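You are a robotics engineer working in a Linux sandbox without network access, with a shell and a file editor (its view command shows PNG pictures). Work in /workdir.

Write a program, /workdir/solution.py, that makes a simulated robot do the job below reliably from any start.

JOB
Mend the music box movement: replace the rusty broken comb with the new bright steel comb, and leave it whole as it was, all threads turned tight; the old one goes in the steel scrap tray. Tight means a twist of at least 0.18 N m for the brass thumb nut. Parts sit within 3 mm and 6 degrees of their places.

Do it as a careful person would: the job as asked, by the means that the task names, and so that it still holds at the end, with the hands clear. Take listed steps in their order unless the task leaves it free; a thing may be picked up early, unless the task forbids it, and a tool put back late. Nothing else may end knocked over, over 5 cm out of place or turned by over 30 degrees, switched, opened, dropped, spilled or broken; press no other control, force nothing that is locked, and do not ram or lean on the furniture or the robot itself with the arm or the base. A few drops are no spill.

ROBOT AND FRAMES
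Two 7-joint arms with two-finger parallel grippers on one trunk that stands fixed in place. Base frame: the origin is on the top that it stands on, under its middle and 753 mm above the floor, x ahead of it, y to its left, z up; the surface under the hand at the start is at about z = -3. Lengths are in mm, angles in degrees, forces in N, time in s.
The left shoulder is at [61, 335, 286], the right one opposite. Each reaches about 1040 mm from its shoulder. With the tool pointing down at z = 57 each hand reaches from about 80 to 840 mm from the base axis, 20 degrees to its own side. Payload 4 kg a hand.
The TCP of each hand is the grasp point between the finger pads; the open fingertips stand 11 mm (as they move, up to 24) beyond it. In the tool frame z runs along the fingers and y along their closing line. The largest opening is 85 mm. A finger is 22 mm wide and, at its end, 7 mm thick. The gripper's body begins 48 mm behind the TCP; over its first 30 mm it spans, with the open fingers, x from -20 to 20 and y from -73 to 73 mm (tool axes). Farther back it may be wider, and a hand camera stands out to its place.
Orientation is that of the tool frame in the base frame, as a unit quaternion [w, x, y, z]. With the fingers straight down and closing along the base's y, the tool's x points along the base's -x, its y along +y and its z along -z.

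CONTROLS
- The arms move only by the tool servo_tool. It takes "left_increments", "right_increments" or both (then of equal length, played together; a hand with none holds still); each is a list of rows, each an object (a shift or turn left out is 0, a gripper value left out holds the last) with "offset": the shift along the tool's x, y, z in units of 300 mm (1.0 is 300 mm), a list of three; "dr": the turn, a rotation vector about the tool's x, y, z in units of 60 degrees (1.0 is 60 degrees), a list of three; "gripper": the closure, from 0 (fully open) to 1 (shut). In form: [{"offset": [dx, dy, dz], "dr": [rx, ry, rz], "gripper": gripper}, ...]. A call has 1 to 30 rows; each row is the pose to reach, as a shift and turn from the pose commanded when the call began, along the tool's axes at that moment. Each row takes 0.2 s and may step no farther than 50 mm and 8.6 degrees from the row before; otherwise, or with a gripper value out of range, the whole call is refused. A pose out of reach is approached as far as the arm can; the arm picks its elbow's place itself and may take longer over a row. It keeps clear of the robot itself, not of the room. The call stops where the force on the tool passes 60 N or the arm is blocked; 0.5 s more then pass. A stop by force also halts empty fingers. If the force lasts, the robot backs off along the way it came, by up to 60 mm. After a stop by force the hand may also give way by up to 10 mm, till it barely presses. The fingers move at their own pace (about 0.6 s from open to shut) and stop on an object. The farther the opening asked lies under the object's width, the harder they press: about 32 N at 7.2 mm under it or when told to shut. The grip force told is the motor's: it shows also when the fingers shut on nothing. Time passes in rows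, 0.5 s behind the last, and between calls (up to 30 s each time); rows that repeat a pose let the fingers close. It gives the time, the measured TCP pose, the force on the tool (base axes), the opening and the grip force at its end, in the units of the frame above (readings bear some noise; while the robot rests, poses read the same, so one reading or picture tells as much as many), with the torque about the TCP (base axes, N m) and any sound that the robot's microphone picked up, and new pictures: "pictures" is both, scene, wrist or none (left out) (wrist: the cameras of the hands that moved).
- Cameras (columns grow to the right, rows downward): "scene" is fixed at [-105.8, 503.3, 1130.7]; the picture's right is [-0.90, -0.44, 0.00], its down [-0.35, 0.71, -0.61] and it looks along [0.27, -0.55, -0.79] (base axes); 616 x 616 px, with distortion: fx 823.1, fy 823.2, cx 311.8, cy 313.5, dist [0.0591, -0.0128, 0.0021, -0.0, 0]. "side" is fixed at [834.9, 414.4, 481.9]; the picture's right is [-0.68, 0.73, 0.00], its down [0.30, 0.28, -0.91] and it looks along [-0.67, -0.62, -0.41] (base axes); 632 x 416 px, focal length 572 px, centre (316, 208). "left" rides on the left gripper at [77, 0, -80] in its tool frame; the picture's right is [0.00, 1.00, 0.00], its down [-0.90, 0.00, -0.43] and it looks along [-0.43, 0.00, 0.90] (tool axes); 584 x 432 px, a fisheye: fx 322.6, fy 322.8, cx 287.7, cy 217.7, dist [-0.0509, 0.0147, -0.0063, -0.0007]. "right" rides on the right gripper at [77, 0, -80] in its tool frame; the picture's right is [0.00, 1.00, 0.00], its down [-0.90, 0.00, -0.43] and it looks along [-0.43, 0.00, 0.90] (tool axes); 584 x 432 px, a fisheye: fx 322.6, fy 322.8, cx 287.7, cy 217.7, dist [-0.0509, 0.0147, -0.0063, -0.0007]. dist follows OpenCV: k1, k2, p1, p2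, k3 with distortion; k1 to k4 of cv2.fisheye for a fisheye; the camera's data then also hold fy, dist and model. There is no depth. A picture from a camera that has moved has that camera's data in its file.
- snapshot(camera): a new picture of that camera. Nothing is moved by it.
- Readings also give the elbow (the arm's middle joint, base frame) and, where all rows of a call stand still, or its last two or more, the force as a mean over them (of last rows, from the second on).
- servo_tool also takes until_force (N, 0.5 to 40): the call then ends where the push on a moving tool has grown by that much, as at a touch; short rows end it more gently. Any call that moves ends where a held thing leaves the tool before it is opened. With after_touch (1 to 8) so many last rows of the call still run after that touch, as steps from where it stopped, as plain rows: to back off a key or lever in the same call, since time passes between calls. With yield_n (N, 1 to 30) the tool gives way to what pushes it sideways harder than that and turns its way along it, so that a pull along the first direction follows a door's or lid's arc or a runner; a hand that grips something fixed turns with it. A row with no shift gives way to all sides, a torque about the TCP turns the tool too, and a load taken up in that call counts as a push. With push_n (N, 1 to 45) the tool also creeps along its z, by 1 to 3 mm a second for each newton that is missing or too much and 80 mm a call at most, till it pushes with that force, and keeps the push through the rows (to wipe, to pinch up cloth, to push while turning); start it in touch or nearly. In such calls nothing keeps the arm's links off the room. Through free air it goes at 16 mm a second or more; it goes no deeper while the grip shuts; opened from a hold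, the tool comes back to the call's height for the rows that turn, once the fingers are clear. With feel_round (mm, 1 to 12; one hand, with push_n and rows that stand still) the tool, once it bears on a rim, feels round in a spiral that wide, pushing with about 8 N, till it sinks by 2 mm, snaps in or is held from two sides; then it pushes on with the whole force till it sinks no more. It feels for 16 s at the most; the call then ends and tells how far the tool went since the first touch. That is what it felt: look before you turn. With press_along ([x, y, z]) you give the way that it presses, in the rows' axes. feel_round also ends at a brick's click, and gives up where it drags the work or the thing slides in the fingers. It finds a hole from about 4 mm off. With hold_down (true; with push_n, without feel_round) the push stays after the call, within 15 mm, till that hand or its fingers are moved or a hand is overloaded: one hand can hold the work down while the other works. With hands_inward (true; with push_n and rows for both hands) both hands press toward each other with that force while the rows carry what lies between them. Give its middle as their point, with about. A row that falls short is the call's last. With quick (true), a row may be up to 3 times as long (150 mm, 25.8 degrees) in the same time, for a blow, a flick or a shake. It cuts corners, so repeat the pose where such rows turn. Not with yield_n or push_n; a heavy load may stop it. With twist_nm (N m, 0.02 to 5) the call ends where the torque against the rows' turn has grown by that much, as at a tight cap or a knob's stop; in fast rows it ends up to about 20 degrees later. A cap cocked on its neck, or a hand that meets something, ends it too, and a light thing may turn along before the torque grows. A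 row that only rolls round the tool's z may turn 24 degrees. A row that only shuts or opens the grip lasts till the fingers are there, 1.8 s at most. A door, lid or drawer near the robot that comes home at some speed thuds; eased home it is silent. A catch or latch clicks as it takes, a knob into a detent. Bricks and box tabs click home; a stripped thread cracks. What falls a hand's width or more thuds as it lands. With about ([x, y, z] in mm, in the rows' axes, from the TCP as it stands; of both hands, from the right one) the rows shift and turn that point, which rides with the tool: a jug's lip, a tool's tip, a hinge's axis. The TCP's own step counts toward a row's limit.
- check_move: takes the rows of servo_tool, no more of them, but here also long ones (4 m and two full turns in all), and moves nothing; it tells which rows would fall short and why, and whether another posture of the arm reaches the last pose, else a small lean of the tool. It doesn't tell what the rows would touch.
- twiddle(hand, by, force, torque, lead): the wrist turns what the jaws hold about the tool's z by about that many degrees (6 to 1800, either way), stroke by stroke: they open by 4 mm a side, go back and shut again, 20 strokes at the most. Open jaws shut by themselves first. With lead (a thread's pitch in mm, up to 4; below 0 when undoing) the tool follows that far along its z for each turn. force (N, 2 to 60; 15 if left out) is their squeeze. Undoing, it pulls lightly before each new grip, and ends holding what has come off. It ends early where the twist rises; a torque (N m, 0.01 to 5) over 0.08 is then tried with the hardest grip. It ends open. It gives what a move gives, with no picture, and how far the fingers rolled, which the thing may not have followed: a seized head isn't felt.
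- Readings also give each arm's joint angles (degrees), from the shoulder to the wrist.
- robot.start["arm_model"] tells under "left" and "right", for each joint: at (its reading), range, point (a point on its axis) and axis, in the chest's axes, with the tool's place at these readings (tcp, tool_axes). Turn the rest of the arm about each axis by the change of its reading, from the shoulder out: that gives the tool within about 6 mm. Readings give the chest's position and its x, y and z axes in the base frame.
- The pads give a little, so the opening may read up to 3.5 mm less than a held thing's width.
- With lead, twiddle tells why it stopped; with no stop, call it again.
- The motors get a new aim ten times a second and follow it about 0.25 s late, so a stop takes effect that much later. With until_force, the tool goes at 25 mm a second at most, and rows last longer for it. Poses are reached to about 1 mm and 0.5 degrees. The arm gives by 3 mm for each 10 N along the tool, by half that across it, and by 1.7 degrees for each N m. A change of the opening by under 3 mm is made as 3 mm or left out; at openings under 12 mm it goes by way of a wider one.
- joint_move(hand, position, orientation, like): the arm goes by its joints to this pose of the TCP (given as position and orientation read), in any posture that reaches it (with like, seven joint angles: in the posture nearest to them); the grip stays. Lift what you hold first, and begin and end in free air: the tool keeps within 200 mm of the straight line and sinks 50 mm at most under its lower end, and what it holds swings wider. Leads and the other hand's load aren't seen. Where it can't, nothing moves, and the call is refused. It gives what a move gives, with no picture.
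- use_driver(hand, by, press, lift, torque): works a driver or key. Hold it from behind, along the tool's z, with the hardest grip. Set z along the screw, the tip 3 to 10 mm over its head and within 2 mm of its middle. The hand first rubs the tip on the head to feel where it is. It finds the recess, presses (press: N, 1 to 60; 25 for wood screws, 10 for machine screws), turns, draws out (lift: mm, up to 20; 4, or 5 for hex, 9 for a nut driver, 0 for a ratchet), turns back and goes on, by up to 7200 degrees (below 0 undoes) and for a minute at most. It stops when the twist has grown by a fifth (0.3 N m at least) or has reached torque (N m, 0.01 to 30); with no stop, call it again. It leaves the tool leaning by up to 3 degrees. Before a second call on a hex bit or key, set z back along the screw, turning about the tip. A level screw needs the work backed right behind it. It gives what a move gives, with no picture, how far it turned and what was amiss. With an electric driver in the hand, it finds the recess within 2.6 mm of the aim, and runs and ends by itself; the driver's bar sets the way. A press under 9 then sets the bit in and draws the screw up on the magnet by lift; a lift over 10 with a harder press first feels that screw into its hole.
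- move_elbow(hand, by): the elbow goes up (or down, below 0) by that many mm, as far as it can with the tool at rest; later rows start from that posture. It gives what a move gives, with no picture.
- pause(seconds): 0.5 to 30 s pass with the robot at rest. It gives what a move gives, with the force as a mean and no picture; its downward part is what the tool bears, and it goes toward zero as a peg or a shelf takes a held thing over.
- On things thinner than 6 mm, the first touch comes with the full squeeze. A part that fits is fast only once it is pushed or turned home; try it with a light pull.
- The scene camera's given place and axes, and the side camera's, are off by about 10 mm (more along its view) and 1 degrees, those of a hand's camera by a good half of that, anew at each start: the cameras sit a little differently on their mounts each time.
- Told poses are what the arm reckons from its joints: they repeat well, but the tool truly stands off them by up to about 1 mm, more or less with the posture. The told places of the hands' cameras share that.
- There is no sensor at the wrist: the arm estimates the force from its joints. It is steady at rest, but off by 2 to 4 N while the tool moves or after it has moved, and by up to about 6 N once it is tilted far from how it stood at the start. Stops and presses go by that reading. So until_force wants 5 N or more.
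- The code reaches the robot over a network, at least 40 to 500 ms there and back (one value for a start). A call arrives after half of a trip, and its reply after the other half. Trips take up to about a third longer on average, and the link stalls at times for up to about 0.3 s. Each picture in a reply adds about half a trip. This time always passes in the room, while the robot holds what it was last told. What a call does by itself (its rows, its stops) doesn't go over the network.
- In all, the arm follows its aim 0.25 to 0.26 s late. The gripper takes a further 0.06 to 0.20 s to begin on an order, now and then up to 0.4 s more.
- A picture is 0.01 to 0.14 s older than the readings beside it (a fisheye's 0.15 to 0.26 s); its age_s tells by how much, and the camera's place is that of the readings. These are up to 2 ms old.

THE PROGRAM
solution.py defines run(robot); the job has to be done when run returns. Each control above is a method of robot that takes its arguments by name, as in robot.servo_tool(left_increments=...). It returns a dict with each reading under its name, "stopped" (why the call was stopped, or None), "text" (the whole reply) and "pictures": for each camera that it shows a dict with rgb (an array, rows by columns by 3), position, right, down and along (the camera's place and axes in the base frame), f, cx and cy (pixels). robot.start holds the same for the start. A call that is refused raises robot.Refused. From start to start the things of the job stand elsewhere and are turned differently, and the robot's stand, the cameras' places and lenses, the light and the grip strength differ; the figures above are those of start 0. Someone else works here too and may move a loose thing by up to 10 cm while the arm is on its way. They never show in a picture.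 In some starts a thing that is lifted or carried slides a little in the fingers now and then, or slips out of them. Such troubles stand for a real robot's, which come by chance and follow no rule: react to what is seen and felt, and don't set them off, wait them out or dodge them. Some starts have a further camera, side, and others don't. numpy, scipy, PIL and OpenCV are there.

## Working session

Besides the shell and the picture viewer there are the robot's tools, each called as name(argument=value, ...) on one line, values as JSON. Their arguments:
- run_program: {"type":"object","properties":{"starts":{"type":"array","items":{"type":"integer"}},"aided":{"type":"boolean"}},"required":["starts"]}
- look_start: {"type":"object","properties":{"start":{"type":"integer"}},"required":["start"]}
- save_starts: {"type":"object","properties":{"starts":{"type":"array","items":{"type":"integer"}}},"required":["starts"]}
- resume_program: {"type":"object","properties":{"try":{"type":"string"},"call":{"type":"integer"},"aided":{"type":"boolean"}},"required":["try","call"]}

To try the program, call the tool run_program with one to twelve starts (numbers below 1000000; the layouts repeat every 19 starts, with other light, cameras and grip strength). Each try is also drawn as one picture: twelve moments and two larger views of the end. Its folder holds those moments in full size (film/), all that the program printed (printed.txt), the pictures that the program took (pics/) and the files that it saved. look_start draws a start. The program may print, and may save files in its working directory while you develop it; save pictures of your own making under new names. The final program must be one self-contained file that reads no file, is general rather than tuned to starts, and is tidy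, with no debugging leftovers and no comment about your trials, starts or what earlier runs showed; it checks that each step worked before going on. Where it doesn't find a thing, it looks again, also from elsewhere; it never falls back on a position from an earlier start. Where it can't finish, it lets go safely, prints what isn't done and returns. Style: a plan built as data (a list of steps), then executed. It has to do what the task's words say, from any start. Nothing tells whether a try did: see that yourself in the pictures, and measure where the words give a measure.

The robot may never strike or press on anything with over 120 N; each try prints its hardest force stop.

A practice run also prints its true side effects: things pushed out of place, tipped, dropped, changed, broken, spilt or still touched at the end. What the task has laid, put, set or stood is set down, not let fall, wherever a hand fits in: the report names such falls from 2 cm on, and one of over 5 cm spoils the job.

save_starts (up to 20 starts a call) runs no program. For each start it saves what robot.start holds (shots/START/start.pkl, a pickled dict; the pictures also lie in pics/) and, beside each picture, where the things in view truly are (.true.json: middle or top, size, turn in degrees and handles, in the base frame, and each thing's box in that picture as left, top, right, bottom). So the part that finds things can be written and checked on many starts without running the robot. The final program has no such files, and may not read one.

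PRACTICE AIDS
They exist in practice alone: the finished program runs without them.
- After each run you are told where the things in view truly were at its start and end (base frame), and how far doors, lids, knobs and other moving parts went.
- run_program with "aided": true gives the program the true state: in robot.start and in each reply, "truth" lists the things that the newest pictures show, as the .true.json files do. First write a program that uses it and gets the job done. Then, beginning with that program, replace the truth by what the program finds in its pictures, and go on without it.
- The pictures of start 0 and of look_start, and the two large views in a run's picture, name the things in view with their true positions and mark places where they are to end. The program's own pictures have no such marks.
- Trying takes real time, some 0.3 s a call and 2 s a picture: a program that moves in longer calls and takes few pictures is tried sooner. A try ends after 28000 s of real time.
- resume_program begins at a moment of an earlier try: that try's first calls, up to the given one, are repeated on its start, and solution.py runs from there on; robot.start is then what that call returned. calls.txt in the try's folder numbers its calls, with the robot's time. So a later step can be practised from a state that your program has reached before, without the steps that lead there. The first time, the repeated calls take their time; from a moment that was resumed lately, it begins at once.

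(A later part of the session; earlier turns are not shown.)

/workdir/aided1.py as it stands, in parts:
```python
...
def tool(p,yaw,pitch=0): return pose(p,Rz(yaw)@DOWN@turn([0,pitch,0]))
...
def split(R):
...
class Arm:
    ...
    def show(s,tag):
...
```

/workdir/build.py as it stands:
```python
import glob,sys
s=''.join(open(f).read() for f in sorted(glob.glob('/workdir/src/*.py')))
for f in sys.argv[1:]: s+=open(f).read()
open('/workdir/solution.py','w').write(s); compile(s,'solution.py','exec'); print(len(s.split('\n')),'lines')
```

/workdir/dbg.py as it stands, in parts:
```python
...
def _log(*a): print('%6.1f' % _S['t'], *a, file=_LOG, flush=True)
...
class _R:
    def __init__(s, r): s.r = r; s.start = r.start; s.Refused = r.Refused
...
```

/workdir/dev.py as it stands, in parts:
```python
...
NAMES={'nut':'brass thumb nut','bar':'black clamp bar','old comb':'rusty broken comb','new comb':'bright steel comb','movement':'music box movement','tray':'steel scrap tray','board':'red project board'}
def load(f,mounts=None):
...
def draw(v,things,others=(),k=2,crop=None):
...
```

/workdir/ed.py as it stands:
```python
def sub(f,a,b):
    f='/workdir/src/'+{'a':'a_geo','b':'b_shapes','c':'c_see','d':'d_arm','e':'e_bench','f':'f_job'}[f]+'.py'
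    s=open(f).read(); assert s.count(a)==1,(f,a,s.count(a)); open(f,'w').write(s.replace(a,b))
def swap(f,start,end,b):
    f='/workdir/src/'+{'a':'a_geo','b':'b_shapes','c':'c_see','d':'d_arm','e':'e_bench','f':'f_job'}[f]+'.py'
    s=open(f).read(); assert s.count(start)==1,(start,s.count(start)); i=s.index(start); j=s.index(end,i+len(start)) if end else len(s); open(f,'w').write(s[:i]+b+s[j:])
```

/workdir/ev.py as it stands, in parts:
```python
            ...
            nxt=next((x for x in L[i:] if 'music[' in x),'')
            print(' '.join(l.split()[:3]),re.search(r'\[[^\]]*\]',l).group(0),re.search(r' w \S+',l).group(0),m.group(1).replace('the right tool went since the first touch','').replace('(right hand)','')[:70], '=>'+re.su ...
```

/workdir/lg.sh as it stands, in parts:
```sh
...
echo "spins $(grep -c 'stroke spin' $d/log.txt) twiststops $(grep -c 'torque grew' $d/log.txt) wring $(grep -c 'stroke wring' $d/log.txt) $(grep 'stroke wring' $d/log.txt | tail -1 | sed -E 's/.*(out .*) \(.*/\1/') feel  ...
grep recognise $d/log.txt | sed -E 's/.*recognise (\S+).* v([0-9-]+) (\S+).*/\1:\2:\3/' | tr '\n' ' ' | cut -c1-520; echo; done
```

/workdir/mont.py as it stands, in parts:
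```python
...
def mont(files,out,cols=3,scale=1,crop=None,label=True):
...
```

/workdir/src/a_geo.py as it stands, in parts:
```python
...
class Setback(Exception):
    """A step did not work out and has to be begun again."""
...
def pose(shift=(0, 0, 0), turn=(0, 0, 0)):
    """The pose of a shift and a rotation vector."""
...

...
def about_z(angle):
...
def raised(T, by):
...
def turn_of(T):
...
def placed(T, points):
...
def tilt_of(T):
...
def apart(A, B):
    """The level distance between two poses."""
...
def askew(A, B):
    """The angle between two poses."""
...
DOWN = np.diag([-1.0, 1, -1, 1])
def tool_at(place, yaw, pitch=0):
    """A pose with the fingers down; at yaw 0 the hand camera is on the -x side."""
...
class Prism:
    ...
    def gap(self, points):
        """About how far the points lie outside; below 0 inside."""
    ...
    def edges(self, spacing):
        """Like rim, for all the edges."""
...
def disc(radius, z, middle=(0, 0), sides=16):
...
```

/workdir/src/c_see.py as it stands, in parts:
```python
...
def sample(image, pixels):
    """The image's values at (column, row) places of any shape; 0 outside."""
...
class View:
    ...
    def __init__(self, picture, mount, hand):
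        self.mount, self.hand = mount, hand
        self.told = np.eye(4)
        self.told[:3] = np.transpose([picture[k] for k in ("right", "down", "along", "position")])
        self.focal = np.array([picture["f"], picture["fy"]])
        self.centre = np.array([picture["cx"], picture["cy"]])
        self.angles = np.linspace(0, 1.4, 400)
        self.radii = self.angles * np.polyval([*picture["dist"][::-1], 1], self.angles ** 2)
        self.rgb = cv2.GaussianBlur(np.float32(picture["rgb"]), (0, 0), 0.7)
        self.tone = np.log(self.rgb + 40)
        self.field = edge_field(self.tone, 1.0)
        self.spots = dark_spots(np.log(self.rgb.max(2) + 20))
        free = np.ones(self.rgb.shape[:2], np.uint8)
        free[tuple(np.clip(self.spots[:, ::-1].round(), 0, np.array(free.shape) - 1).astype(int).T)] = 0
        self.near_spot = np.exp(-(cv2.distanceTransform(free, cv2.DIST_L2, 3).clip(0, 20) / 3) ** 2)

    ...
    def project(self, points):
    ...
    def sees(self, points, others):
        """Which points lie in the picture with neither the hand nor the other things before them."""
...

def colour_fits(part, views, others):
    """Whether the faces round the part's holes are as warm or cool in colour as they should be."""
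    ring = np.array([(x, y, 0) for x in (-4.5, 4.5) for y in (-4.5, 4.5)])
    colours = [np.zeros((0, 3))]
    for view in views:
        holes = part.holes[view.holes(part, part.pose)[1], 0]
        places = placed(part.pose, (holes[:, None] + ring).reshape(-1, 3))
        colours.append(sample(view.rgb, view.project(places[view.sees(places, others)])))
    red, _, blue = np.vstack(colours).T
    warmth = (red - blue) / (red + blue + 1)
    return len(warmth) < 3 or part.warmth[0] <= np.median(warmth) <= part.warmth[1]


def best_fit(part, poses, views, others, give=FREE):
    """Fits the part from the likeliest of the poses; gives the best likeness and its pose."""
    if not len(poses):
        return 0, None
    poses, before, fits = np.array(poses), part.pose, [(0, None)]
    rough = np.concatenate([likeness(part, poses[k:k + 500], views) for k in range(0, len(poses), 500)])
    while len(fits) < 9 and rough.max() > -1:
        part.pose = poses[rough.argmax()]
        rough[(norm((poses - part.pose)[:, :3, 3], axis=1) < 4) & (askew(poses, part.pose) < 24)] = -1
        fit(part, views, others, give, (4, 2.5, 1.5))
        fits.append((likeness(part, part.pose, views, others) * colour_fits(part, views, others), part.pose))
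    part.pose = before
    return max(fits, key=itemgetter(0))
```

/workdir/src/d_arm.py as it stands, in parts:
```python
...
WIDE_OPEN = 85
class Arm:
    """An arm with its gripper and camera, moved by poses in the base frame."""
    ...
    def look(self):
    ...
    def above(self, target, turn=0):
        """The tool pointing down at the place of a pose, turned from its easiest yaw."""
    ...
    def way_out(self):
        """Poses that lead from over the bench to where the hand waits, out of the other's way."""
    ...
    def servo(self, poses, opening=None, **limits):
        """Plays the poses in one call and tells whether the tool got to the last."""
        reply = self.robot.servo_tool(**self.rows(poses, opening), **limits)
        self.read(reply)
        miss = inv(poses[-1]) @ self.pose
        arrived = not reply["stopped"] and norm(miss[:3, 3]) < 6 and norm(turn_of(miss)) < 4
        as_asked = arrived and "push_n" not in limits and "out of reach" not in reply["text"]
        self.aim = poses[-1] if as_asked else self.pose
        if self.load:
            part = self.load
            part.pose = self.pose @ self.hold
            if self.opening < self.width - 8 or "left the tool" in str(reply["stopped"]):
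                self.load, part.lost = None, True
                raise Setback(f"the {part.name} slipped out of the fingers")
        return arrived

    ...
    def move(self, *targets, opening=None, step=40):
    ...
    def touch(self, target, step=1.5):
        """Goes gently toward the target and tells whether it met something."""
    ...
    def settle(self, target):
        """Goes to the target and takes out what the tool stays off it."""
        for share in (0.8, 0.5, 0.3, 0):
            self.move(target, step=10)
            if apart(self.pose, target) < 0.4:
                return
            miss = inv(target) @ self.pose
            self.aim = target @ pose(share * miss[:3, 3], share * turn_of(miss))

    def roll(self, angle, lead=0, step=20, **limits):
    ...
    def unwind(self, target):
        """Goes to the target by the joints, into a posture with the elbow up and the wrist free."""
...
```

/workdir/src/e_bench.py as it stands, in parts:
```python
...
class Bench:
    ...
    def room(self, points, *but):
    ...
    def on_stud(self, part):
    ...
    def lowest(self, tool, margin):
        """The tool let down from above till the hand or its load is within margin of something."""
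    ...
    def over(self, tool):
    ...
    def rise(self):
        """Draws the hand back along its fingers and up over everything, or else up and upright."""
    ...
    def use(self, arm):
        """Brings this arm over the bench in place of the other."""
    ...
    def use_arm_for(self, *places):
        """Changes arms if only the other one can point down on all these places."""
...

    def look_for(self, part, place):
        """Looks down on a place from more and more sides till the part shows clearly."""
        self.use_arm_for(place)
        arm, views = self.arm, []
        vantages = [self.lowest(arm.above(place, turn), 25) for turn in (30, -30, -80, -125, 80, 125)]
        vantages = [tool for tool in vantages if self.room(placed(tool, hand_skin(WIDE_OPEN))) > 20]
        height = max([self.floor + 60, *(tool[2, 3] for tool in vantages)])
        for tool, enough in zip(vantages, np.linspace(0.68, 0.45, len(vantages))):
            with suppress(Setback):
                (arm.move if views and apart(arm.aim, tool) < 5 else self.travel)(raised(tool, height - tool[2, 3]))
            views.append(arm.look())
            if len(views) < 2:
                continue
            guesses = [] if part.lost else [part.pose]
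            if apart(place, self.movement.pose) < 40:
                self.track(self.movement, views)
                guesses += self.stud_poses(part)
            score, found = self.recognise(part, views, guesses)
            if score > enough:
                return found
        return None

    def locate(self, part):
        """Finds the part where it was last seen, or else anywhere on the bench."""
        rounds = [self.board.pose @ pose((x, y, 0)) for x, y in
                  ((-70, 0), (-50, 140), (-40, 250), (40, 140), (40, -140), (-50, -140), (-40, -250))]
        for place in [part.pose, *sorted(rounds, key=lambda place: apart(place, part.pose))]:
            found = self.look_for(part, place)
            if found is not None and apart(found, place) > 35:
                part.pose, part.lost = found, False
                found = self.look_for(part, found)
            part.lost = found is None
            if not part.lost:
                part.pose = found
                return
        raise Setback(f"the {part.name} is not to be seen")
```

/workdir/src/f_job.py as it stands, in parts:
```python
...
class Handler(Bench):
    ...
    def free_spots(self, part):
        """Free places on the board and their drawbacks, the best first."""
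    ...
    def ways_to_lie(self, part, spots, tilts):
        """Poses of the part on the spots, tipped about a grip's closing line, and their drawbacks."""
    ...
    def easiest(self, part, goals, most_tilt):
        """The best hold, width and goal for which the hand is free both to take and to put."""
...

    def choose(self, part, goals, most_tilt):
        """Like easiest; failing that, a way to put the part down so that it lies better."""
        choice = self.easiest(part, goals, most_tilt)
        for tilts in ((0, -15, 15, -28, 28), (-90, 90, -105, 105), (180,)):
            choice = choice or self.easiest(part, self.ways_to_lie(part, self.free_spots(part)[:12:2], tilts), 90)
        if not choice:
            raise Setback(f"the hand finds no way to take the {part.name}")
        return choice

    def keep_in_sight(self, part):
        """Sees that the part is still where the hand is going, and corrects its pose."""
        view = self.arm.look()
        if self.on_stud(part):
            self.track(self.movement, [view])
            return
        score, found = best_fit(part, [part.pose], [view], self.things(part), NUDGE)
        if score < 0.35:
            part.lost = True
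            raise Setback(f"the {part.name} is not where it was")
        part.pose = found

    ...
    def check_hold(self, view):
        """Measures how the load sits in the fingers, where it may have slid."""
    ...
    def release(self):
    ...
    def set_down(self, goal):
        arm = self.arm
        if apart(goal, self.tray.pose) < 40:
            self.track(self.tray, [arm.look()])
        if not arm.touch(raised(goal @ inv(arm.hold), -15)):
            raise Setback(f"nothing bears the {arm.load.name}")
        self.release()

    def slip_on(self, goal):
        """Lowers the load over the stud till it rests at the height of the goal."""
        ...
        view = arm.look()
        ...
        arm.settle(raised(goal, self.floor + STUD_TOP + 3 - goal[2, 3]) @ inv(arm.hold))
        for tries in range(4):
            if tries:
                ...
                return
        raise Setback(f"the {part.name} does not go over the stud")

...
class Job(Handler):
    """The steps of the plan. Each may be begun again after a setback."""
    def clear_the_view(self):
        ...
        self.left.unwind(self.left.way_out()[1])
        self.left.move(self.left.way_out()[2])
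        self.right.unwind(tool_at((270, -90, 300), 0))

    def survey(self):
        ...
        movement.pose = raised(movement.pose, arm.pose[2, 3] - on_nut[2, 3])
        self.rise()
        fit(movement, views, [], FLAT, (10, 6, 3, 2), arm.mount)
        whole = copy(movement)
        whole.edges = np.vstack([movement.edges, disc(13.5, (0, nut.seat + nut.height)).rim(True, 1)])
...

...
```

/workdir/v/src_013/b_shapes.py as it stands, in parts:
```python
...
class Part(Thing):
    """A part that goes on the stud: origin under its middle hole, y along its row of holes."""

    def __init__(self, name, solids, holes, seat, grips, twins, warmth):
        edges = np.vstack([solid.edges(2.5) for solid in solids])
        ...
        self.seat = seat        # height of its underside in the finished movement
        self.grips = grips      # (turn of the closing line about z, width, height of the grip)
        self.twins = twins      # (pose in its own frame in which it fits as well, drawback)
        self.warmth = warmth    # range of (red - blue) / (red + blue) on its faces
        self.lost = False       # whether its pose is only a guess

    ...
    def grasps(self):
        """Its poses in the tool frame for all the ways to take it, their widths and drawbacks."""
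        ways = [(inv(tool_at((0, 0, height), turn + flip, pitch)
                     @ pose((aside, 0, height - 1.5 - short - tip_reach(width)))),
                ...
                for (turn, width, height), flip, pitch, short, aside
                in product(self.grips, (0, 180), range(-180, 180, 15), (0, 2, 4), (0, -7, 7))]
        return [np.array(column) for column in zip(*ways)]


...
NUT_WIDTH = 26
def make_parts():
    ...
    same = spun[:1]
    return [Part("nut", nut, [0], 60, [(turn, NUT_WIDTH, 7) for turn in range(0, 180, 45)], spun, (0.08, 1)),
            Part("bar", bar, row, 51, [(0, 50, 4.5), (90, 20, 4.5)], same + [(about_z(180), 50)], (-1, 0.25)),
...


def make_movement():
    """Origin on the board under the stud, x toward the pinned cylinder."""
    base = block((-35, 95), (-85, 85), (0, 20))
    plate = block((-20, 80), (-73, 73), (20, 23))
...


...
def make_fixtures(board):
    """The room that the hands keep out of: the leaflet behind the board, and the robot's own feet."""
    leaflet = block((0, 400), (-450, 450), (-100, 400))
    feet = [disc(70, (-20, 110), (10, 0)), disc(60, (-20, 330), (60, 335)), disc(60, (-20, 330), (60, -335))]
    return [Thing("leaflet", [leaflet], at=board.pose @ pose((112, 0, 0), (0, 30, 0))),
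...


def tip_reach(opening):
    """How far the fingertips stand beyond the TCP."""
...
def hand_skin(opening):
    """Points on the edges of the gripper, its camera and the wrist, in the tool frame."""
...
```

```bash
cd /workdir && for s in 104 106; do grep -E 'track movement|====' runs/017_start$s/log.txt | sed -E 's/.*==== (\S+).*/|\1/; s/.*track movement at\[ *([0-9]+)\S* +(-?[0-9]+).*/\1/' | uniq | tr '\n' ' '; echo; done; python - <<'E'
from ed import *
# shapes
sub('b',"def __init__(self, name, solids, holes, seat, grips, twins, warmth):","def __init__(self, name, solids, holes, seat, grips, twins, warmth, lightness=(0, 99)):")
sub('b',"# (turn of the closing line about z, width, height of the grip)","# (turn of the closing line about z, width, middle of the grip)")
sub('b',"        self.lost = False ","        self.shade = lightness  # range of their green over that of the whole picture\n        self.lost = False ")
sub('b',"self.shade = lightness  #","self.shade = shade      #")
sub('b',"lightness=(0, 99)","shade=(0, 99)")
swap('b',"        ways = [(inv(tool_at","                in product(self.grips","""        ways = [(inv(tool_at(middle, turn + flip, pitch)
                     @ pose((aside, 0, middle[2] - 1.5 - short - tip_reach(width)))),
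                 width, 4 * short + 3 * abs(aside) + 30 * (width != self.grips[0][1]))
                for (turn, width, middle), flip, pitch, short, aside
""")
swap('b','    return [Part("nut"','\n\ndef make_movement','''    on_nut = [(turn, NUT_WIDTH, (0, 0, 7)) for turn in range(0, 180, 45)]
    on_bar = [(0, 50, (0, 0, 4.5)), (90, 20, (0, 0, 4.5))]
    on_comb = [(0, 52, (0, 0, 5.5)), (90, 49, (13.5, 0, 5.5))]
    return [Part("nut", nut, [0], 60, on_nut, spun, (0.08, 1)),
            Part("bar", bar, row, 51, on_bar, same + [(about_z(180), 50)], (-1, 0.25), (0, 0.95)),
            Part("old comb", comb, row, 40, on_comb, same, (0.25, 1)),
            Part("new comb", comb, row, 40, on_comb, same, (-1, 0.25), (0.8, 99))]
''')
sub('b',"disc(60, (-20, 330), (60, 335)), disc(60, (-20, 330), (60, -335))]","""*(disc(radius, z, (60, y)) for y in (-332, 332)
                                              for radius, z in ((56, (-20, 200)), (68, (200, 700))))]""")
swap('c',"def colour_fits","def best_fit",'''def credible(part, views, others):
    """Whether the part is clear of the other parts, and of the right colour round its holes."""
    core = placed(part.pose, (0, 0, part.height / 2))
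    if any(isinstance(thing, Part) and thing.gap(core) < 0 for thing in others):
        return False
    ring = np.array([(x, y, 0) for x in (-4.5, 4.5) for y in (-4.5, 4.5)])
    looks = []
    for view in views:
        holes = part.holes[view.holes(part, part.pose)[1], 0]
        places = placed(part.pose, (holes[:, None] + ring).reshape(-1, 3))
        looks += [((red - blue) / (red + blue + 1), green / view.green)
                  for red, green, blue in sample(view.rgb, view.project(places[view.sees(places, others)]))]
    return len(looks) < 3 or all(low <= value <= high for value, (low, high)
                                 in zip(np.median(looks, 0), (part.warmth, part.shade)))


''')
sub('c',"* colour_fits(part","* credible(part")
sub('c',"        self.tone = np.log","        self.green = np.median(self.rgb[..., 1]) + 1\n        self.tone = np.log")
# arm
sub('d','''        miss = inv(poses[-1]) @ self.pose
        arrived = not reply["stopped"] and norm(miss[:3, 3]) < 6 and norm(turn_of(miss)) < 4
''','''        miss, way = (norm((poses[-1] - T)[:3, 3]) for T in (self.pose, self.aim))
        arrived = not reply["stopped"] and miss < 6 + 0.02 * way and askew(poses[-1], self.pose) < 4
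''')
sub('d','''            miss = inv(target) @ self.pose
            self.aim = target @ pose(share * miss[:3, 3], share * turn_of(miss))
''','''            self.aim = pose(share * (self.pose - target)[:3, 3]) @ target
''')
# bench
sub('e','''        self.rise()
        self.arm.move(*self.arm.way_out())
''','''        *stops, waiting = self.arm.way_out()
        self.rise()
        if apart(self.arm.aim, waiting) > 50:
            self.arm.move(*stops)
        self.arm.unwind(waiting)
''')
sub('f',"        self.left.move(self.left.way_out()[2])\n","        self.left.unwind(self.left.way_out()[2])\n")
swap('e',"    def look_for","        for tool, enough",'''    def vantages(self, place):
        """Poses to look down from on a place, one above the other or beside it where it is cramped."""
        def free(stand):
            tools = [self.arm.above(stand, turn) for turn in (30, -30, -80, -125, 80, 125)]
            return [tool for tool in tools if self.room(placed(self.over(tool), hand_skin(WIDE_OPEN))) > 20]

        best = []
        for away in (0, 25, 50, 75):
            stands = [pose(way) @ place for way in disc(away + 0.1, (0, 0), sides=8).corners]
            best = max(best, *map(free, stands), key=len)
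            if len(best) > 3:
                break
        height = max([self.floor + 60, *(self.lowest(tool, 25)[2, 3] for tool in best)])
        return [raised(tool, height - tool[2, 3]) for tool in best]

    def look_for(self, part, place):
        """Looks down on a place from more and more sides till the part shows clearly."""
        self.use_arm_for(place)
        arm, views, vantages = self.arm, [], self.vantages(place)
''')
sub('e',"one above the other or beside it where it is cramped","over it, or beside it where the room is tight")
sub('e',"(raised(tool, height - tool[2, 3]))\n","(tool)\n")
sub('e','''                found = self.look_for(part, found)
''','''                found = self.look_for(part, found)
''')
# handling
sub('f',"raised(goal @ inv(arm.hold), -15)","raised(goal @ inv(arm.hold), -25)")
swap('f',"    def choose(self","    def keep_in_sight",'''    def choose(self, part, goals, most_tilt):
        """Like easiest; failing that, a way to put the part down so that it lies better, with either arm."""
        other = self.left if self.arm is self.right else self.right
        for arm in (self.arm,) if self.arm.load else (self.arm, other):
            self.use(arm)
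            choice, spots = self.easiest(part, goals, most_tilt), self.free_spots(part)[:12:2]
            for tilts in ((0, -15, 15, -28, 28), (-90, 90, -105, 105), (180,)):
                choice = choice or self.easiest(part, self.ways_to_lie(part, spots, tilts), 90)
            if choice:
                return choice
        raise Setback(f"the hands find no way to take the {part.name}")

''')
E
python build.py dbg.py; cat > t12.py <<'E'
from dev import *
import time
class Rb:
    start=pickle.load(open('shots/15/start.pkl','rb'))
    def check_move(s,**k): return {'text':'every row is in reach'}
def job_at(f):
    d=pickle.load(open(f,'rb')); j=Job(Rb())
    for t in (j.movement,j.board,j.tray,*j.parts.values()): t.pose=d['poses'][t.name]
    j.fixtures=make_fixtures(j.board); j.use=lambda a:setattr(j,'arm',a); return j
if __name__=='__main__':
    j=job_at('runs/017_start110/v056.pkl'); p=j.parts['new comb']
    for xy in ((89,218),(109,216),(100,110),(150,290)):
        t0=time.time(); V=j.vantages(pose((*xy,0))); s=f'{xy} {len(V)} {V[0][:3,3].round()} {time.time()-t0:.1f}s: '
        for yaw in range(-180,180,45):
            j.arm=j.right; p.pose=pose((*xy,j.floor-8),(0,0,yaw))@pose((-13.5,0,0)); t0=time.time()
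            try:
                h,w,g=j.choose(p,[(raised(j.movement.pose,40),0)],10); s+=f'{j.arm.side[0]} w{w} t{tilt_of(p.pose@inv(h)@DOWN):.0f} {"S" if apart(g,j.movement.pose)<5 else "-"}{tilt_of(g):.0f} {time.time()-t0:.0f}s|'
            except Setback: s+='NONE|'
        print(s)
E
python t12.py
```

```text
|clear_the_view |survey |find |loosen_nut 299 |unscrew_nut 299 300 299 |lay_aside 299 |scrap 299 |put_on 299 291 |put_on 291 |put_on 291 |run_nut_down 291 |tighten_nut 291 292 291 |straighten 291 |see_seated 291 |scrap |withdraw 
|clear_the_view |survey |find |loosen_nut 231 232 231 |unscrew_nut 231 232 231 232 231 |lay_aside 232 231 |scrap 231 230 |put_on 231 225 |put_on 225 |put_on 225 |run_nut_down 225 224 |tighten_nut 224 225 |straighten 224 |see_seated 224 |scrap |withdraw 
1490 lines
(89, 218) 4 [ 89. 168. 133.] 0.2s: r w52 t15 -0 0s|r w52 t15 -0 0s|r w52 t45 -0 0s|r w49 t15 -0 0s|r w49 t30 -0 0s|r w52 t0 S0 0s|r w52 t15 -0 0s|r w52 t15 -0 0s|
(109, 216) 5 [144. 181.  68.] 0.2s: r w52 t0 S0 0s|r w52 t15 -0 0s|r w49 t0 -0 0s|r w49 t15 -0 0s|r w52 t15 -0 0s|r w52 t0 S0 0s|r w52 t15 -0 0s|r w52 t15 -0 0s|
(100, 110) 6 [100. 110. 133.] 0.1s: r w52 t0 S0 0s|r w52 t0 S0 0s|r w52 t0 S0 0s|r w52 t0 S0 0s|r w52 t0 S0 0s|r w52 t0 S0 0s|r w52 t0 S0 0s|r w49 t0 -0 0s|
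(150, 290) 5 [225. 290. 133.] 0.3s: r w52 t15 -0 0s|r w52 t15 -0 0s|r w49 t15 -0 0s|r w52 t45 -0 0s|r w52 t15 -0 0s|r w49 t45 -0 1s|r w49 t15 -0 0s|r w52 t30 -0 0s|
```

```bash
cd /workdir && for s in 104 106; do sed -n "/==== put_on ('new/,/==== put_on ('bar/p" runs/017_start$s/log.txt | grep -v '\. look\|settle' | sed -E 's/ Tz \S+//; s/ J \[[^]]*\]//; s/the right tool went since the first touch//; s/the left tool went since the first touch//' | sed -n '/check_hold v/,/release/p' | grep -v 'check_hold \[' | cut -c1-200; done
```

```text
 377.7 check_hold v49 [ 0.1  0.1 22.8] p0.0 new comb at[283.9  16.2  93.6] y3 t0 ERR[-0.1  0.2  1.6] y-0 (t0) L0.77 (0s)
 377.7 track movement at[299.5  18.6  40.2] y4 t0 ERR[0.5 0.6 0.2] y-0 (t0) L0.92 (0s)
 379.0    . r #201 [269.3  16.5 103.4] y3 t0 F [0.3 0.7 0.1] w 52.0 g32 
 379.9    . r #202 [269.2  16.4 103. ] y3 t0 F [0.1 0.5 0.1] w 52.0 g32 
 380.8    . r #203 [270.2  17.3 102.9] y3 t0 F [0.  0.7 0.1] w 52.0 g32 
 381.7    . r #204 [270.2  17.1 103.7] y4 t0 F [0.  0.8 0.3] w 52.0 g32 
 383.3    . r #205 [269.8  16.9  99.1] y4 t0 F [-0.6  0.3  0.8] w 52.0 g32 until_force 
 383.3 check_hold v50 [ 0.1  0.1 22.2] p0.0 new comb at[283.1  18.1  82.3] y4 t0 ERR[0.1 1.1 1.3] y-0 (t1) L0.81 (0s)
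 398.5    . r #207 [260.6  16.5  66.1] y3 t0 F [-5.3 -5.1  7.1] w 52.0 g32 feel_round : [-8.8, 0.4, -0.3]
 399.8    . r #208 [260.7  16.   66.1] y3 t0 F [-0.3 -0.9  0.7] w 52.0 g32 until_force 
 399.8 check_hold v51 [ 0.1  0.1 21.5] p0.0 new comb at[274.   16.8  50.1] y3 t0 ERR[-1.   0.8  2.1] y-0 (t0) L0.68 (0s)
 399.8 release new comb at[274.   16.8  50.1] y3 t0 ERR[-1.   0.8  2.1] y-0 (t0) h41.4
 350.6 check_hold v49 [-0.5  0.  22.8] p-0.0 new comb at[214.4 -14.3  90.6] y-14 t0 ERR[-1.6 -0.3  0.6] y-1 (t0) L0.83 (0s)
 350.6 track movement at[231.8 -19.6  38.8] y-15 t0 ERR[-0.2 -1.6 -0.2] y-2 (t0) L0.90 (0s)
 351.6    . r #204 [201.3 -11.4 101.6] y-14 t0 F [ 1.1  0.7 -2.3] w 52.0 g36 
 352.6    . r #205 [203.1 -11.5 102.3] y-15 t0 F [ 1.3  0.5 -2.4] w 52.0 g36 
 353.3    . r #206 [202.5 -11.6 101.1] y-15 t0 F [ 0.8  0.8 -2.1] w 52.0 g36 
 354.7    . r #207 [201.5 -11.5  97.9] y-15 t0 F [ 2.5  2.2 -2.4] w 52.0 g36 until_force 
 354.7 check_hold v50 [-0.4 -0.  22.1] p0.0 new comb at[215.  -15.   81.3] y-15 t0 ERR[-1.   0.   1.3] y-1 (t0) L0.83 (0s)
 378.2    . r #209 [195.6  -8.4  65. ] y-17 t0 F [ 5.  -1.1  3. ] w 52.0 g36 feel_round : [-6.6, 3.7, -0.5]
 379.2    . r #210 [195.6  -8.2  65. ] y-17 t0 F [ 4.  -0.4 -0.7] w 52.0 g36 until_force 
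 379.2 check_hold v51 [-0.4 -0.  22.1] p0.0 new comb at[209.  -12.3  48.5] y-17 t0 ERR[-1.  -0.3  1.5] y-1 (t0) L0.66 (0s)
 379.2 release new comb at[209.  -12.3  48.5] y-17 t0 ERR[-1.  -0.3  1.5] y-1 (t0) h41.1
```

```bash
cd /workdir && grep -l -E 'left the tool|slipped' runs/*/log.txt runs/*/printed.txt | cut -d/ -f2 | sort -u | tr '\n' ' '; grep -h 'SETBACK.*slipped' runs/*/log.txt; python - <<'E'
from ed import *
swap('f',"        for tries in range(4):","        raise Setback(f\"the {part.name} does not go over",'''        for _ in range(8):
            height = part.pose[2, 3]
            touched = arm.touch(raised(arm.aim, goal[2, 3] - 6 - height), step=2)
            self.check_hold(arm.look())
            if touched and part.pose[2, 3] < goal[2, 3] + 3:
                self.release()
                return
            if part.pose[2, 3] > height - 1.5:
                arm.servo([arm.aim] * 3, push_n=6, feel_round=3, press_along=(-arm.aim[2, :3]).tolist())
''')
open('dbg2.py','w').write('''

# ---- practice only: let go of the load on the way, to exercise the recovery
_rng = None; _D = {'left': None, 'n': 0}
_take0, _servo0 = Job.take, Arm.servo
def _arm_drop(job, on_stud):
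    global _rng
    _rng = _rng or np.random.default_rng(int(abs(job.movement.pose[0, 3]) * 1000) % 99991)
    _D['left'] = _rng.uniform(8, 110 if on_stud else 260) if _rng.random() < 0.6 and _D['n'] < 4 else None
def _take(self, part, *a): _arm_drop(self, self.on_stud(part)); return _take0(self, part, *a)
Job.take = _take
_spin0 = Job.spin_nut_to
def _spin(self, to): _spin0(self, to); _arm_drop(self, True)
Job.spin_nut_to = _spin
def _servo(self, poses, opening=None, **limits):
    if self.load and _D['left'] is not None and not limits:
        way = np.cumsum(norm(np.diff([T[:3, 3] for T in (self.aim, *poses)], axis=0), axis=1))
        if way[-1] > _D['left']:
            k = int(np.searchsorted(way, _D['left'])); _D['left'] = None; _D['n'] += 1
            _servo0(self, poses[:k + 1], opening)
            part, self.load = self.load, None
            _log('SETBACK (drop)', part.name, (inv(_S['job'].movement.pose) @ part.pose)[:3, 3])
            _servo0(self, [self.aim], self.width + 5)
            part.lost = True
            e = Setback("drop"); e.seen = 1; raise e
        _D['left'] -= way[-1]
    return _servo0(self, poses, opening, **limits)
Arm.servo = _servo
''')
E
python build.py dbg.py dbg2.py
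```

```text
011_start0 011_start4 011_start6 012_start1 013_start0 017_start110  307.4 SETBACK in draw_off the old comb slipped out of the fingers
 283.6 SETBACK in draw_off the bar slipped out of the fingers
1518 lines
```

run_program(starts=[110,113,111,99,101,103], aided=true)

```text
start 110: the program ran to its end; ended at 669 s after 308 calls; force stops 0; side effects: none; picture: runs/019_start110/film.png
truly, at the start (base frame, mm): music box movement middle [250.0, -21.0, 45.0], turned -94.0 degrees; bright steel comb middle [161.0, 218.0, 10.0], turned -72.0 degrees; black clamp bar middle [220.0, -19.0, 63.0], turned -94.0 degrees; brass thumb nut middle [220.0, -19.0, 75.0], turned -94.0 degrees; rusty broken comb middle [234.0, -20.0, 53.0], turned -94.0 degrees; steel scrap tray top [217.0, -209.0, 12.0], turned -94.0 degrees; music box movement leaflet middle [465.0, -107.0, 132.0], turned -94.0 degrees; green model mill middle [666.0, 227.0, 74.0], turned 86.0 degrees; red model lodge middle [659.0, 114.0, 72.0], turned 86.0 degrees; yellow model bakery middle [637.0, -209.0, 69.0], turned 86.0 degrees; blue model chapel middle [630.0, -322.0, 81.0], turned 86.0 degrees; steel scrap tray middle [217.0, -209.0, 17.0], turned -94.0 degrees; black light hub middle [648.0, -48.0, 34.0], turned 86.0 degrees; red project board middle [250.0, -21.0, 4.0], turned -94.0 degrees; white plug middle [759.0, 150.0, 15.0], turned 86.0 degrees; white plug middle [744.0, -84.0, 15.0], turned 86.0 degrees
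truly, at the end (base frame, mm): music box movement middle [250.0, -22.0, 45.0], turned -93.0 degrees; bright steel comb middle [270.0, 108.0, 13.0], turned -49.0 degrees; black clamp bar middle [309.0, 116.0, 12.0], turned -3.0 degrees; brass thumb nut middle [231.0, 141.0, 15.0], turned -47.0 degrees; rusty broken comb middle [218.0, -210.0, 17.0], turned 176.0 degrees; steel scrap tray top [217.0, -209.0, 12.0], turned -94.0 degrees
Setback: the nut slipped out of the fingers
Setback: drop
Setback: the hands find no way to take the new comb
Setback: the hands find no way to take the new comb
Setback: the hands find no way to take the new comb
Setback: the hands find no way to take the new comb
Setback: the hands find no way to take the new comb
Setback: the hands find no way to take the new comb
Not done: fit the new comb; fit the clamp bar; put the thumb nut on; run the thumb nut down; tighten the thumb nut; leave the movement in its place; see that the thumb nut is down; see that the old comb is still in the tray

start 113: the program ran to its end; ended at 564 s after 344 calls; force stops 0; side effects: none; picture: runs/019_start113/film.png
truly, at the start (base frame, mm): music box movement middle [214.0, -5.0, 42.0], turned -103.0 degrees; bright steel comb middle [154.0, 180.0, 10.0], turned -42.0 degrees; black clamp bar middle [185.0, 2.0, 60.0], turned -103.0 degrees; brass thumb nut middle [185.0, 2.0, 72.0], turned -103.0 degrees; rusty broken comb middle [198.0, -1.0, 50.0], turned -103.0 degrees; steel scrap tray top [152.0, -185.0, 9.0], turned -103.0 degrees; music box movement leaflet middle [424.0, -39.0, 129.0], turned -103.0 degrees; yellow model bakery middle [567.0, -251.0, 66.0], turned 77.0 degrees; blue model chapel middle [542.0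, -361.0, 78.0], turned 77.0 degrees; green model mill middle [664.0, 175.0, 71.0], turned 77.0 degrees; black light hub middle [603.0, -93.0, 31.0], turned 77.0 degrees; red model lodge middle [639.0, 65.0, 69.0], turned 77.0 degrees; steel scrap tray middle [152.0, -185.0, 14.0], turned -103.0 degrees; white plug middle [692.0, -144.0, 12.0], turned 77.0 degrees
truly, at the end (base frame, mm): music box movement middle [207.0, -7.0, 42.0], turned -103.0 degrees; bright steel comb middle [191.0, -3.0, 50.0], turned -103.0 degrees; black clamp bar middle [227.0, 178.0, 9.0], turned -89.0 degrees; brass thumb nut middle [261.0, 147.0, 12.0], turned -98.0 degrees; rusty broken comb middle [152.0, -187.0, 14.0], turned 167.0 degrees; steel scrap tray top [152.0, -185.0, 9.0], turned -103.0 degrees
Setback: drop
Setback: drop
Setback: drop
Setback: drop
Setback: the bar is not where it was
Setback: the bar is not where it was
Setback: the bar is not where it was
Setback: the bar is not where it was
Setback: the bar is not where it was
Setback: the bar is not where it was
Setback: the bar is not where it was
Not done: fit the clamp bar; put the thumb nut on; run the thumb nut down; tighten the thumb nut; leave the movement in its place; see that the thumb nut is down; see that the old comb is still in the tray

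start 111: the program ran to its end; ended at 1801 s after 855 calls; force stops 0; side effects: none; picture: runs/019_start111/film.png
truly, at the start (base frame, mm): music box movement middle [249.0, -21.0, 40.0], turned -102.0 degrees; bright steel comb middle [257.0, 182.0, 8.0], turned -108.0 degrees; black clamp bar middle [220.0, -15.0, 58.0], turned -102.0 degrees; brass thumb nut middle [220.0, -15.0, 70.0], turned -102.0 degrees; rusty broken comb middle [233.0, -18.0, 48.0], turned -102.0 degrees; steel scrap tray top [189.0, -202.0, 7.0], turned -102.0 degrees; music box movement leaflet middle [461.0, -73.0, 127.0], turned -102.0 degrees; yellow model bakery middle [604.0, -264.0, 64.0], turned 78.0 degrees; blue model chapel middle [580.0, -375.0, 76.0], turned 78.0 degrees; black light hub middle [639.0, -106.0, 29.0], turned 78.0 degrees; red project board middle [249.0, -21.0, -1.0], turned -102.0 degrees; steel scrap tray middle [189.0, -202.0, 12.0], turned -102.0 degrees; red model lodge middle [673.0, 52.0, 67.0], turned 78.0 degrees; green model mill middle [697.0, 163.0, 69.0], turned 78.0 degrees
truly, at the end (base frame, mm): music box movement middle [249.0, -21.0, 40.0], turned -102.0 degrees; bright steel comb middle [257.0, 182.0, 8.0], turned -108.0 degrees; black clamp bar middle [270.0, 116.0, 13.0], turned 76.0 degrees; brass thumb nut middle [150.0, 35.0, 4.0], turned -125.0 degrees; rusty broken comb middle [233.0, -18.0, 48.0], turned -102.0 degrees; steel scrap tray top [189.0, -202.0, 7.0], turned -102.0 degrees
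Setback: drop
Setback: drop
Setback: the bar is not to be seen
Setback: the bar is not to be seen
Setback: the bar is not to be seen
Setback: the bar is not to be seen
Setback: the bar is not to be seen
Setback: the bar is not to be seen
Not done: lay the clamp bar aside; put the old comb in the scrap tray; fit the new comb; fit the clamp bar; put the thumb nut on; run the thumb nut down; tighten the thumb nut; leave the movement in its place; see that the thumb nut is down; see that the old comb is still in the tray

start 99: the program ran to its end; ended at 349 s after 211 calls; force stops 0; side effects: none; picture: runs/019_start99/film.png
truly, at the start (base frame, mm): music box movement middle [267.0, -51.0, 41.0], turned -100.0 degrees; bright steel comb middle [218.0, 176.0, 9.0], turned -34.0 degrees; black clamp bar middle [237.0, -46.0, 59.0], turned -100.0 degrees; brass thumb nut middle [237.0, -46.0, 71.0], turned -100.0 degrees; rusty broken comb middle [251.0, -48.0, 49.0], turned -100.0 degrees; steel scrap tray top [215.0, -235.0, 8.0], turned -100.0 degrees; blue model chapel middle [613.0, -390.0, 77.0], turned 80.0 degrees; yellow model bakery middle [632.0, -279.0, 65.0], turned 80.0 degrees; music box movement leaflet middle [464.0, -167.0, 128.0], turned -99.0 degrees; red model lodge middle [687.0, 41.0, 68.0], turned 80.0 degrees; green model mill middle [707.0, 152.0, 70.0], turned 80.0 degrees; red project board middle [267.0, -51.0, 0.0], turned -100.0 degrees; white plug middle [702.0, -451.0, 11.0], turned 80.0 degrees; white plug middle [722.0, -337.0, 11.0], turned 80.0 degrees; black light hub middle [660.0, -119.0, 30.0], turned 80.0 degrees; steel scrap tray middle [215.0, -235.0, 13.0], turned -100.0 degrees
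truly, at the end (base frame, mm): music box movement middle [267.0, -51.0, 41.0], turned -100.0 degrees; bright steel comb middle [218.0, 176.0, 9.0], turned -34.0 degrees; black clamp bar middle [249.0, 0.0, 46.0], turned -78.0 degrees; brass thumb nut middle [274.0, 55.0, 11.0], turned -26.0 degrees; rusty broken comb middle [251.0, -49.0, 49.0], turned -100.0 degrees; steel scrap tray top [215.0, -235.0, 8.0], turned -100.0 degrees
Setback: drop
Setback: the bar slipped out of the fingers
Setback: drop
Setback: the bar is not where it was
Setback: the bar is not where it was
Setback: the bar is not where it was
Setback: the bar is not where it was
Setback: the bar is not where it was
Not done: lay the clamp bar aside; put the old comb in the scrap tray; fit the new comb; fit the clamp bar; put the thumb nut on; run the thumb nut down; tighten the thumb nut; leave the movement in its place; see that the thumb nut is down; see that the old comb is still in the tray

start 101: the program ran to its end; ended at 510 s after 262 calls; force stops 0; side effects: none; picture: runs/019_start101/film.png
truly, at the start (base frame, mm): music box movement middle [240.0, 6.0, 40.0], turned -85.0 degrees; bright steel comb middle [164.0, 227.0, 9.0], turned 146.0 degrees; black clamp bar middle [211.0, 4.0, 58.0], turned -85.0 degrees; brass thumb nut middle [210.0, 4.0, 70.0], turned -85.0 degrees; rusty broken comb middle [224.0, 5.0, 49.0], turned -85.0 degrees; steel scrap tray top [236.0, -185.0, 7.0], turned -85.0 degrees; green model mill middle [615.0, 314.0, 70.0], turned 95.0 degrees; red model lodge middle [624.0, 201.0, 67.0], turned 95.0 degrees; music box movement leaflet middle [458.0, 25.0, 128.0], turned -85.0 degrees; yellow model bakery middle [652.0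, -122.0, 65.0], turned 95.0 degrees; blue model chapel middle [661.0, -234.0, 77.0], turned 95.0 degrees; steel scrap tray middle [236.0, -185.0, 12.0], turned -85.0 degrees; white plug middle [719.0, 252.0, 10.0], turned 95.0 degrees; black light hub middle [638.0, 40.0, 29.0], turned 95.0 degrees; red project board middle [240.0, 6.0, -1.0], turned -85.0 degrees
truly, at the end (base frame, mm): music box movement middle [240.0, 6.0, 40.0], turned -85.0 degrees; bright steel comb middle [164.0, 227.0, 9.0], turned 146.0 degrees; black clamp bar middle [219.0, 49.0, 32.0], turned 6.0 degrees; brass thumb nut middle [259.0, 205.0, 16.0], turned -26.0 degrees; rusty broken comb middle [224.0, 5.0, 49.0], turned -85.0 degrees; steel scrap tray top [236.0, -185.0, 7.0], turned -85.0 degrees
Setback: drop
Setback: drop
Setback: the hands find no way to take the bar
Setback: the hands find no way to take the bar
Setback: the hands find no way to take the bar
Setback: the hands find no way to take the bar
Setback: the hands find no way to take the bar
Setback: the hands find no way to take the bar
Not done: lay the clamp bar aside; put the old comb in the scrap tray; fit the new comb; fit the clamp bar; put the thumb nut on; run the thumb nut down; tighten the thumb nut; leave the movement in its place; see that the thumb nut is down; see that the old comb is still in the tray

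start 103: the program ran to its end; ended at 493 s after 298 calls; force stops 0; side effects: none; picture: runs/019_start103/film.png
truly, at the start (base frame, mm): music box movement middle [289.0, 10.0, 44.0], turned -85.0 degrees; bright steel comb middle [156.0, 179.0, 7.0], turned 66.0 degrees; black clamp bar middle [259.0, 7.0, 62.0], turned -85.0 degrees; brass thumb nut middle [259.0, 7.0, 74.0], turned -85.0 degrees; rusty broken comb middle [272.0, 8.0, 52.0], turned -85.0 degrees; steel scrap tray top [286.0, -181.0, 11.0], turned -85.0 degrees; music box movement leaflet middle [512.0, 0.0, 131.0], turned -85.0 degrees; red model lodge middle [671.0, 208.0, 71.0], turned 95.0 degrees; green model mill middle [660.0, 321.0, 73.0], turned 95.0 degrees; steel scrap tray middle [286.0, -181.0, 16.0], turned -85.0 degrees; red project board middle [289.0, 10.0, 3.0], turned -85.0 degrees; black light hub middle [686.0, 47.0, 33.0], turned 95.0 degrees; white plug middle [765.0, 260.0, 14.0], turned 95.0 degrees; brown project board middle [791.0, 57.0, 18.0], turned 95.0 degrees
truly, at the end (base frame, mm): music box movement middle [290.0, 10.0, 44.0], turned -84.0 degrees; bright steel comb middle [156.0, 178.0, 7.0], turned 66.0 degrees; black clamp bar middle [297.0, 233.0, 11.0], turned 5.0 degrees; brass thumb nut middle [264.0, 168.0, 14.0], turned -62.0 degrees; rusty broken comb middle [327.0, -100.0, 12.0], turned 97.0 degrees; steel scrap tray top [288.0, -185.0, 11.0], turned -86.0 degrees
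Setback: drop
Setback: the fingers missed the old comb
Setback: the fingers missed the old comb
Setback: the fingers missed the old comb
Setback: the fingers missed the old comb
Setback: the fingers missed the old comb
Setback: the fingers missed the old comb
Not done: put the old comb in the scrap tray; fit the new comb; fit the clamp bar; put the thumb nut on; run the thumb nut down; tighten the thumb nut; leave the movement in its place; see that the thumb nut is down; see that the old comb is still in the tray
```

```bash
cd /workdir && cat > show.py <<'E'
from dev import *
import sys
# show.py dir:part:firstview:lastview ...   (pose taken from the view after the last)
ims=[]
for a in sys.argv[1:]:
    d,name,*vs=a.split(':'); vs=list(map(int,vs)); name={'old':'old comb','new':'new comb'}.get(name,name)
    p={q.name:q for q in make_parts()}[name]; p.pose=pickle.load(open(f'runs/{d}/v{vs[-1]:03d}.pkl','rb'))['poses'][name]
    for n in vs[:-1]:
        v=load(f'runs/{d}/v{n:03d}.pkl'); c=copy(p); c.pose=pose(v.tr[NAMES[name]]['centre']); c.edges=c.edges[:1]*0
        im=draw(v,[c,p],k=2,crop=140); cv2.putText(im,f'{d[9:]} v{n}',(3,14),0,0.45,(0,255,255),1); ims.append(im)
mont(ims,'pics/m.png',cols=min(4,len(ims)))
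E
for s in 110 113 111 99 101 103; do echo "-- $s"; grep -E 'SETBACK|recognise|choose' runs/019_start$s/log.txt | grep -m1 -B$([ $s = 111 ] && echo 0 || echo 3) -E 'no way|not where|not to be|missed' | cut -c1-135; done; grep -A4 'drop) bar' <(grep -E 'SETBACK|recognise' runs/019_start111/log.txt) | cut -c1-135; grep -h 'slipped' runs/019*/log.txt
```

```text
-- 110
 456.4 choose new comb hold [ 0.  -0.  22.1] p0.0 w52 goal [ 0. -0. 40.] t0 (0s)
 474.4 SETBACK (drop) new comb [ 38.4 127.3  50.2]
 484.1 recognise new comb v62-63 0.81 new comb at[270.5 107.8  13.2] y41 t0 ERR[ 0.5 -0.2  0.2] y-0 (t0) (0s)
 507.6 SETBACK in choose the hands find no way to take the new comb
-- 113
 452.3 recognise new comb v67-68 0.78 new comb at[190.9  -3.1  50.7] y-15 t0 ERR[-0.1 -0.1  0.7] y-2 (t0) (0s)
 459.9 recognise bar v69-70 0.86 bar at[226.3 178.3   9.2] y-0 t0 ERR[-0.7  0.3  0.2] y-1 (t0) (0s)
 459.9 choose bar hold [-0.   0.  22.4] p-0.0 w50 goal [ 0.  0. 51.] t0 (0s)
 465.9 SETBACK in keep_in_sight the bar is not where it was
-- 111
 531.2 SETBACK in locate the bar is not to be seen
-- 99
 260.1 SETBACK (drop) bar [ 5.6 42.5 84. ]
 269.0 recognise bar v37-38 0.89 bar at[249.4  -0.4  45.8] y8 t34 ERR[ 0.4 -0.4 -0.2] y-4 (t34) (0s)
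 269.0 choose bar hold [ 0.  -0.  26.4] p0.0 w50 goal [ 21.7 180.1   0. ] t0 (0s)
 273.6 SETBACK in keep_in_sight the bar is not where it was
-- 101
 302.5 choose bar hold [ 0.  -0.  22.4] p0.0 w50 goal [ 20.7 139.7   0. ] t0 (0s)
 318.7 SETBACK (drop) bar [ 2.4 19.3 83.5]
 328.5 recognise bar v54-55 0.85 bar at[219.8  50.2  32.2] y96 t0 ERR[0.8 1.2 0.2] y-0 (t0) (0s)
 361.8 SETBACK in choose the hands find no way to take the bar
-- 103
 342.6 recognise old comb v45-46 0.62 old comb at[272.6 -99.3  23. ] y-14 t156 ERR[ 0.6 -0.3 -0. ] y151 (t156) (0s)
 345.2 recognise old comb v45-47 0.62 old comb at[272.5 -99.1  22.3] y-14 t155 ERR[ 0.5 -0.1 -0.7] y151 (t156) (0s)
 349.9 choose old comb hold [-0.  13.5 11.6] p-180.0 w49 goal [  -4.8 -190.3   15. ] t180 (0s)
 360.2 SETBACK in take the fingers missed the old comb
 285.0 SETBACK (drop) bar [34.9 61.5 78.5]
 294.1 recognise bar v34-35 0.00 False (0s)
 297.1 recognise bar v34-36 0.00 False (0s)
 300.0 recognise bar v34-37 0.00 False (0s)
 307.7 recognise bar v34-38 0.00 False (0s)
 242.6 SETBACK in carry the nut slipped out of the fingers
 237.0 SETBACK in draw_off the bar slipped out of the fingers
```

```bash
cd /workdir && python show.py 019_start110:new:63:64 019_start113:bar:71:71 019_start111:bar:34:35:36 019_start99:bar:38:39:39 019_start101:bar:55:56 019_start103:old:47:49
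```

```text
(no output)
```

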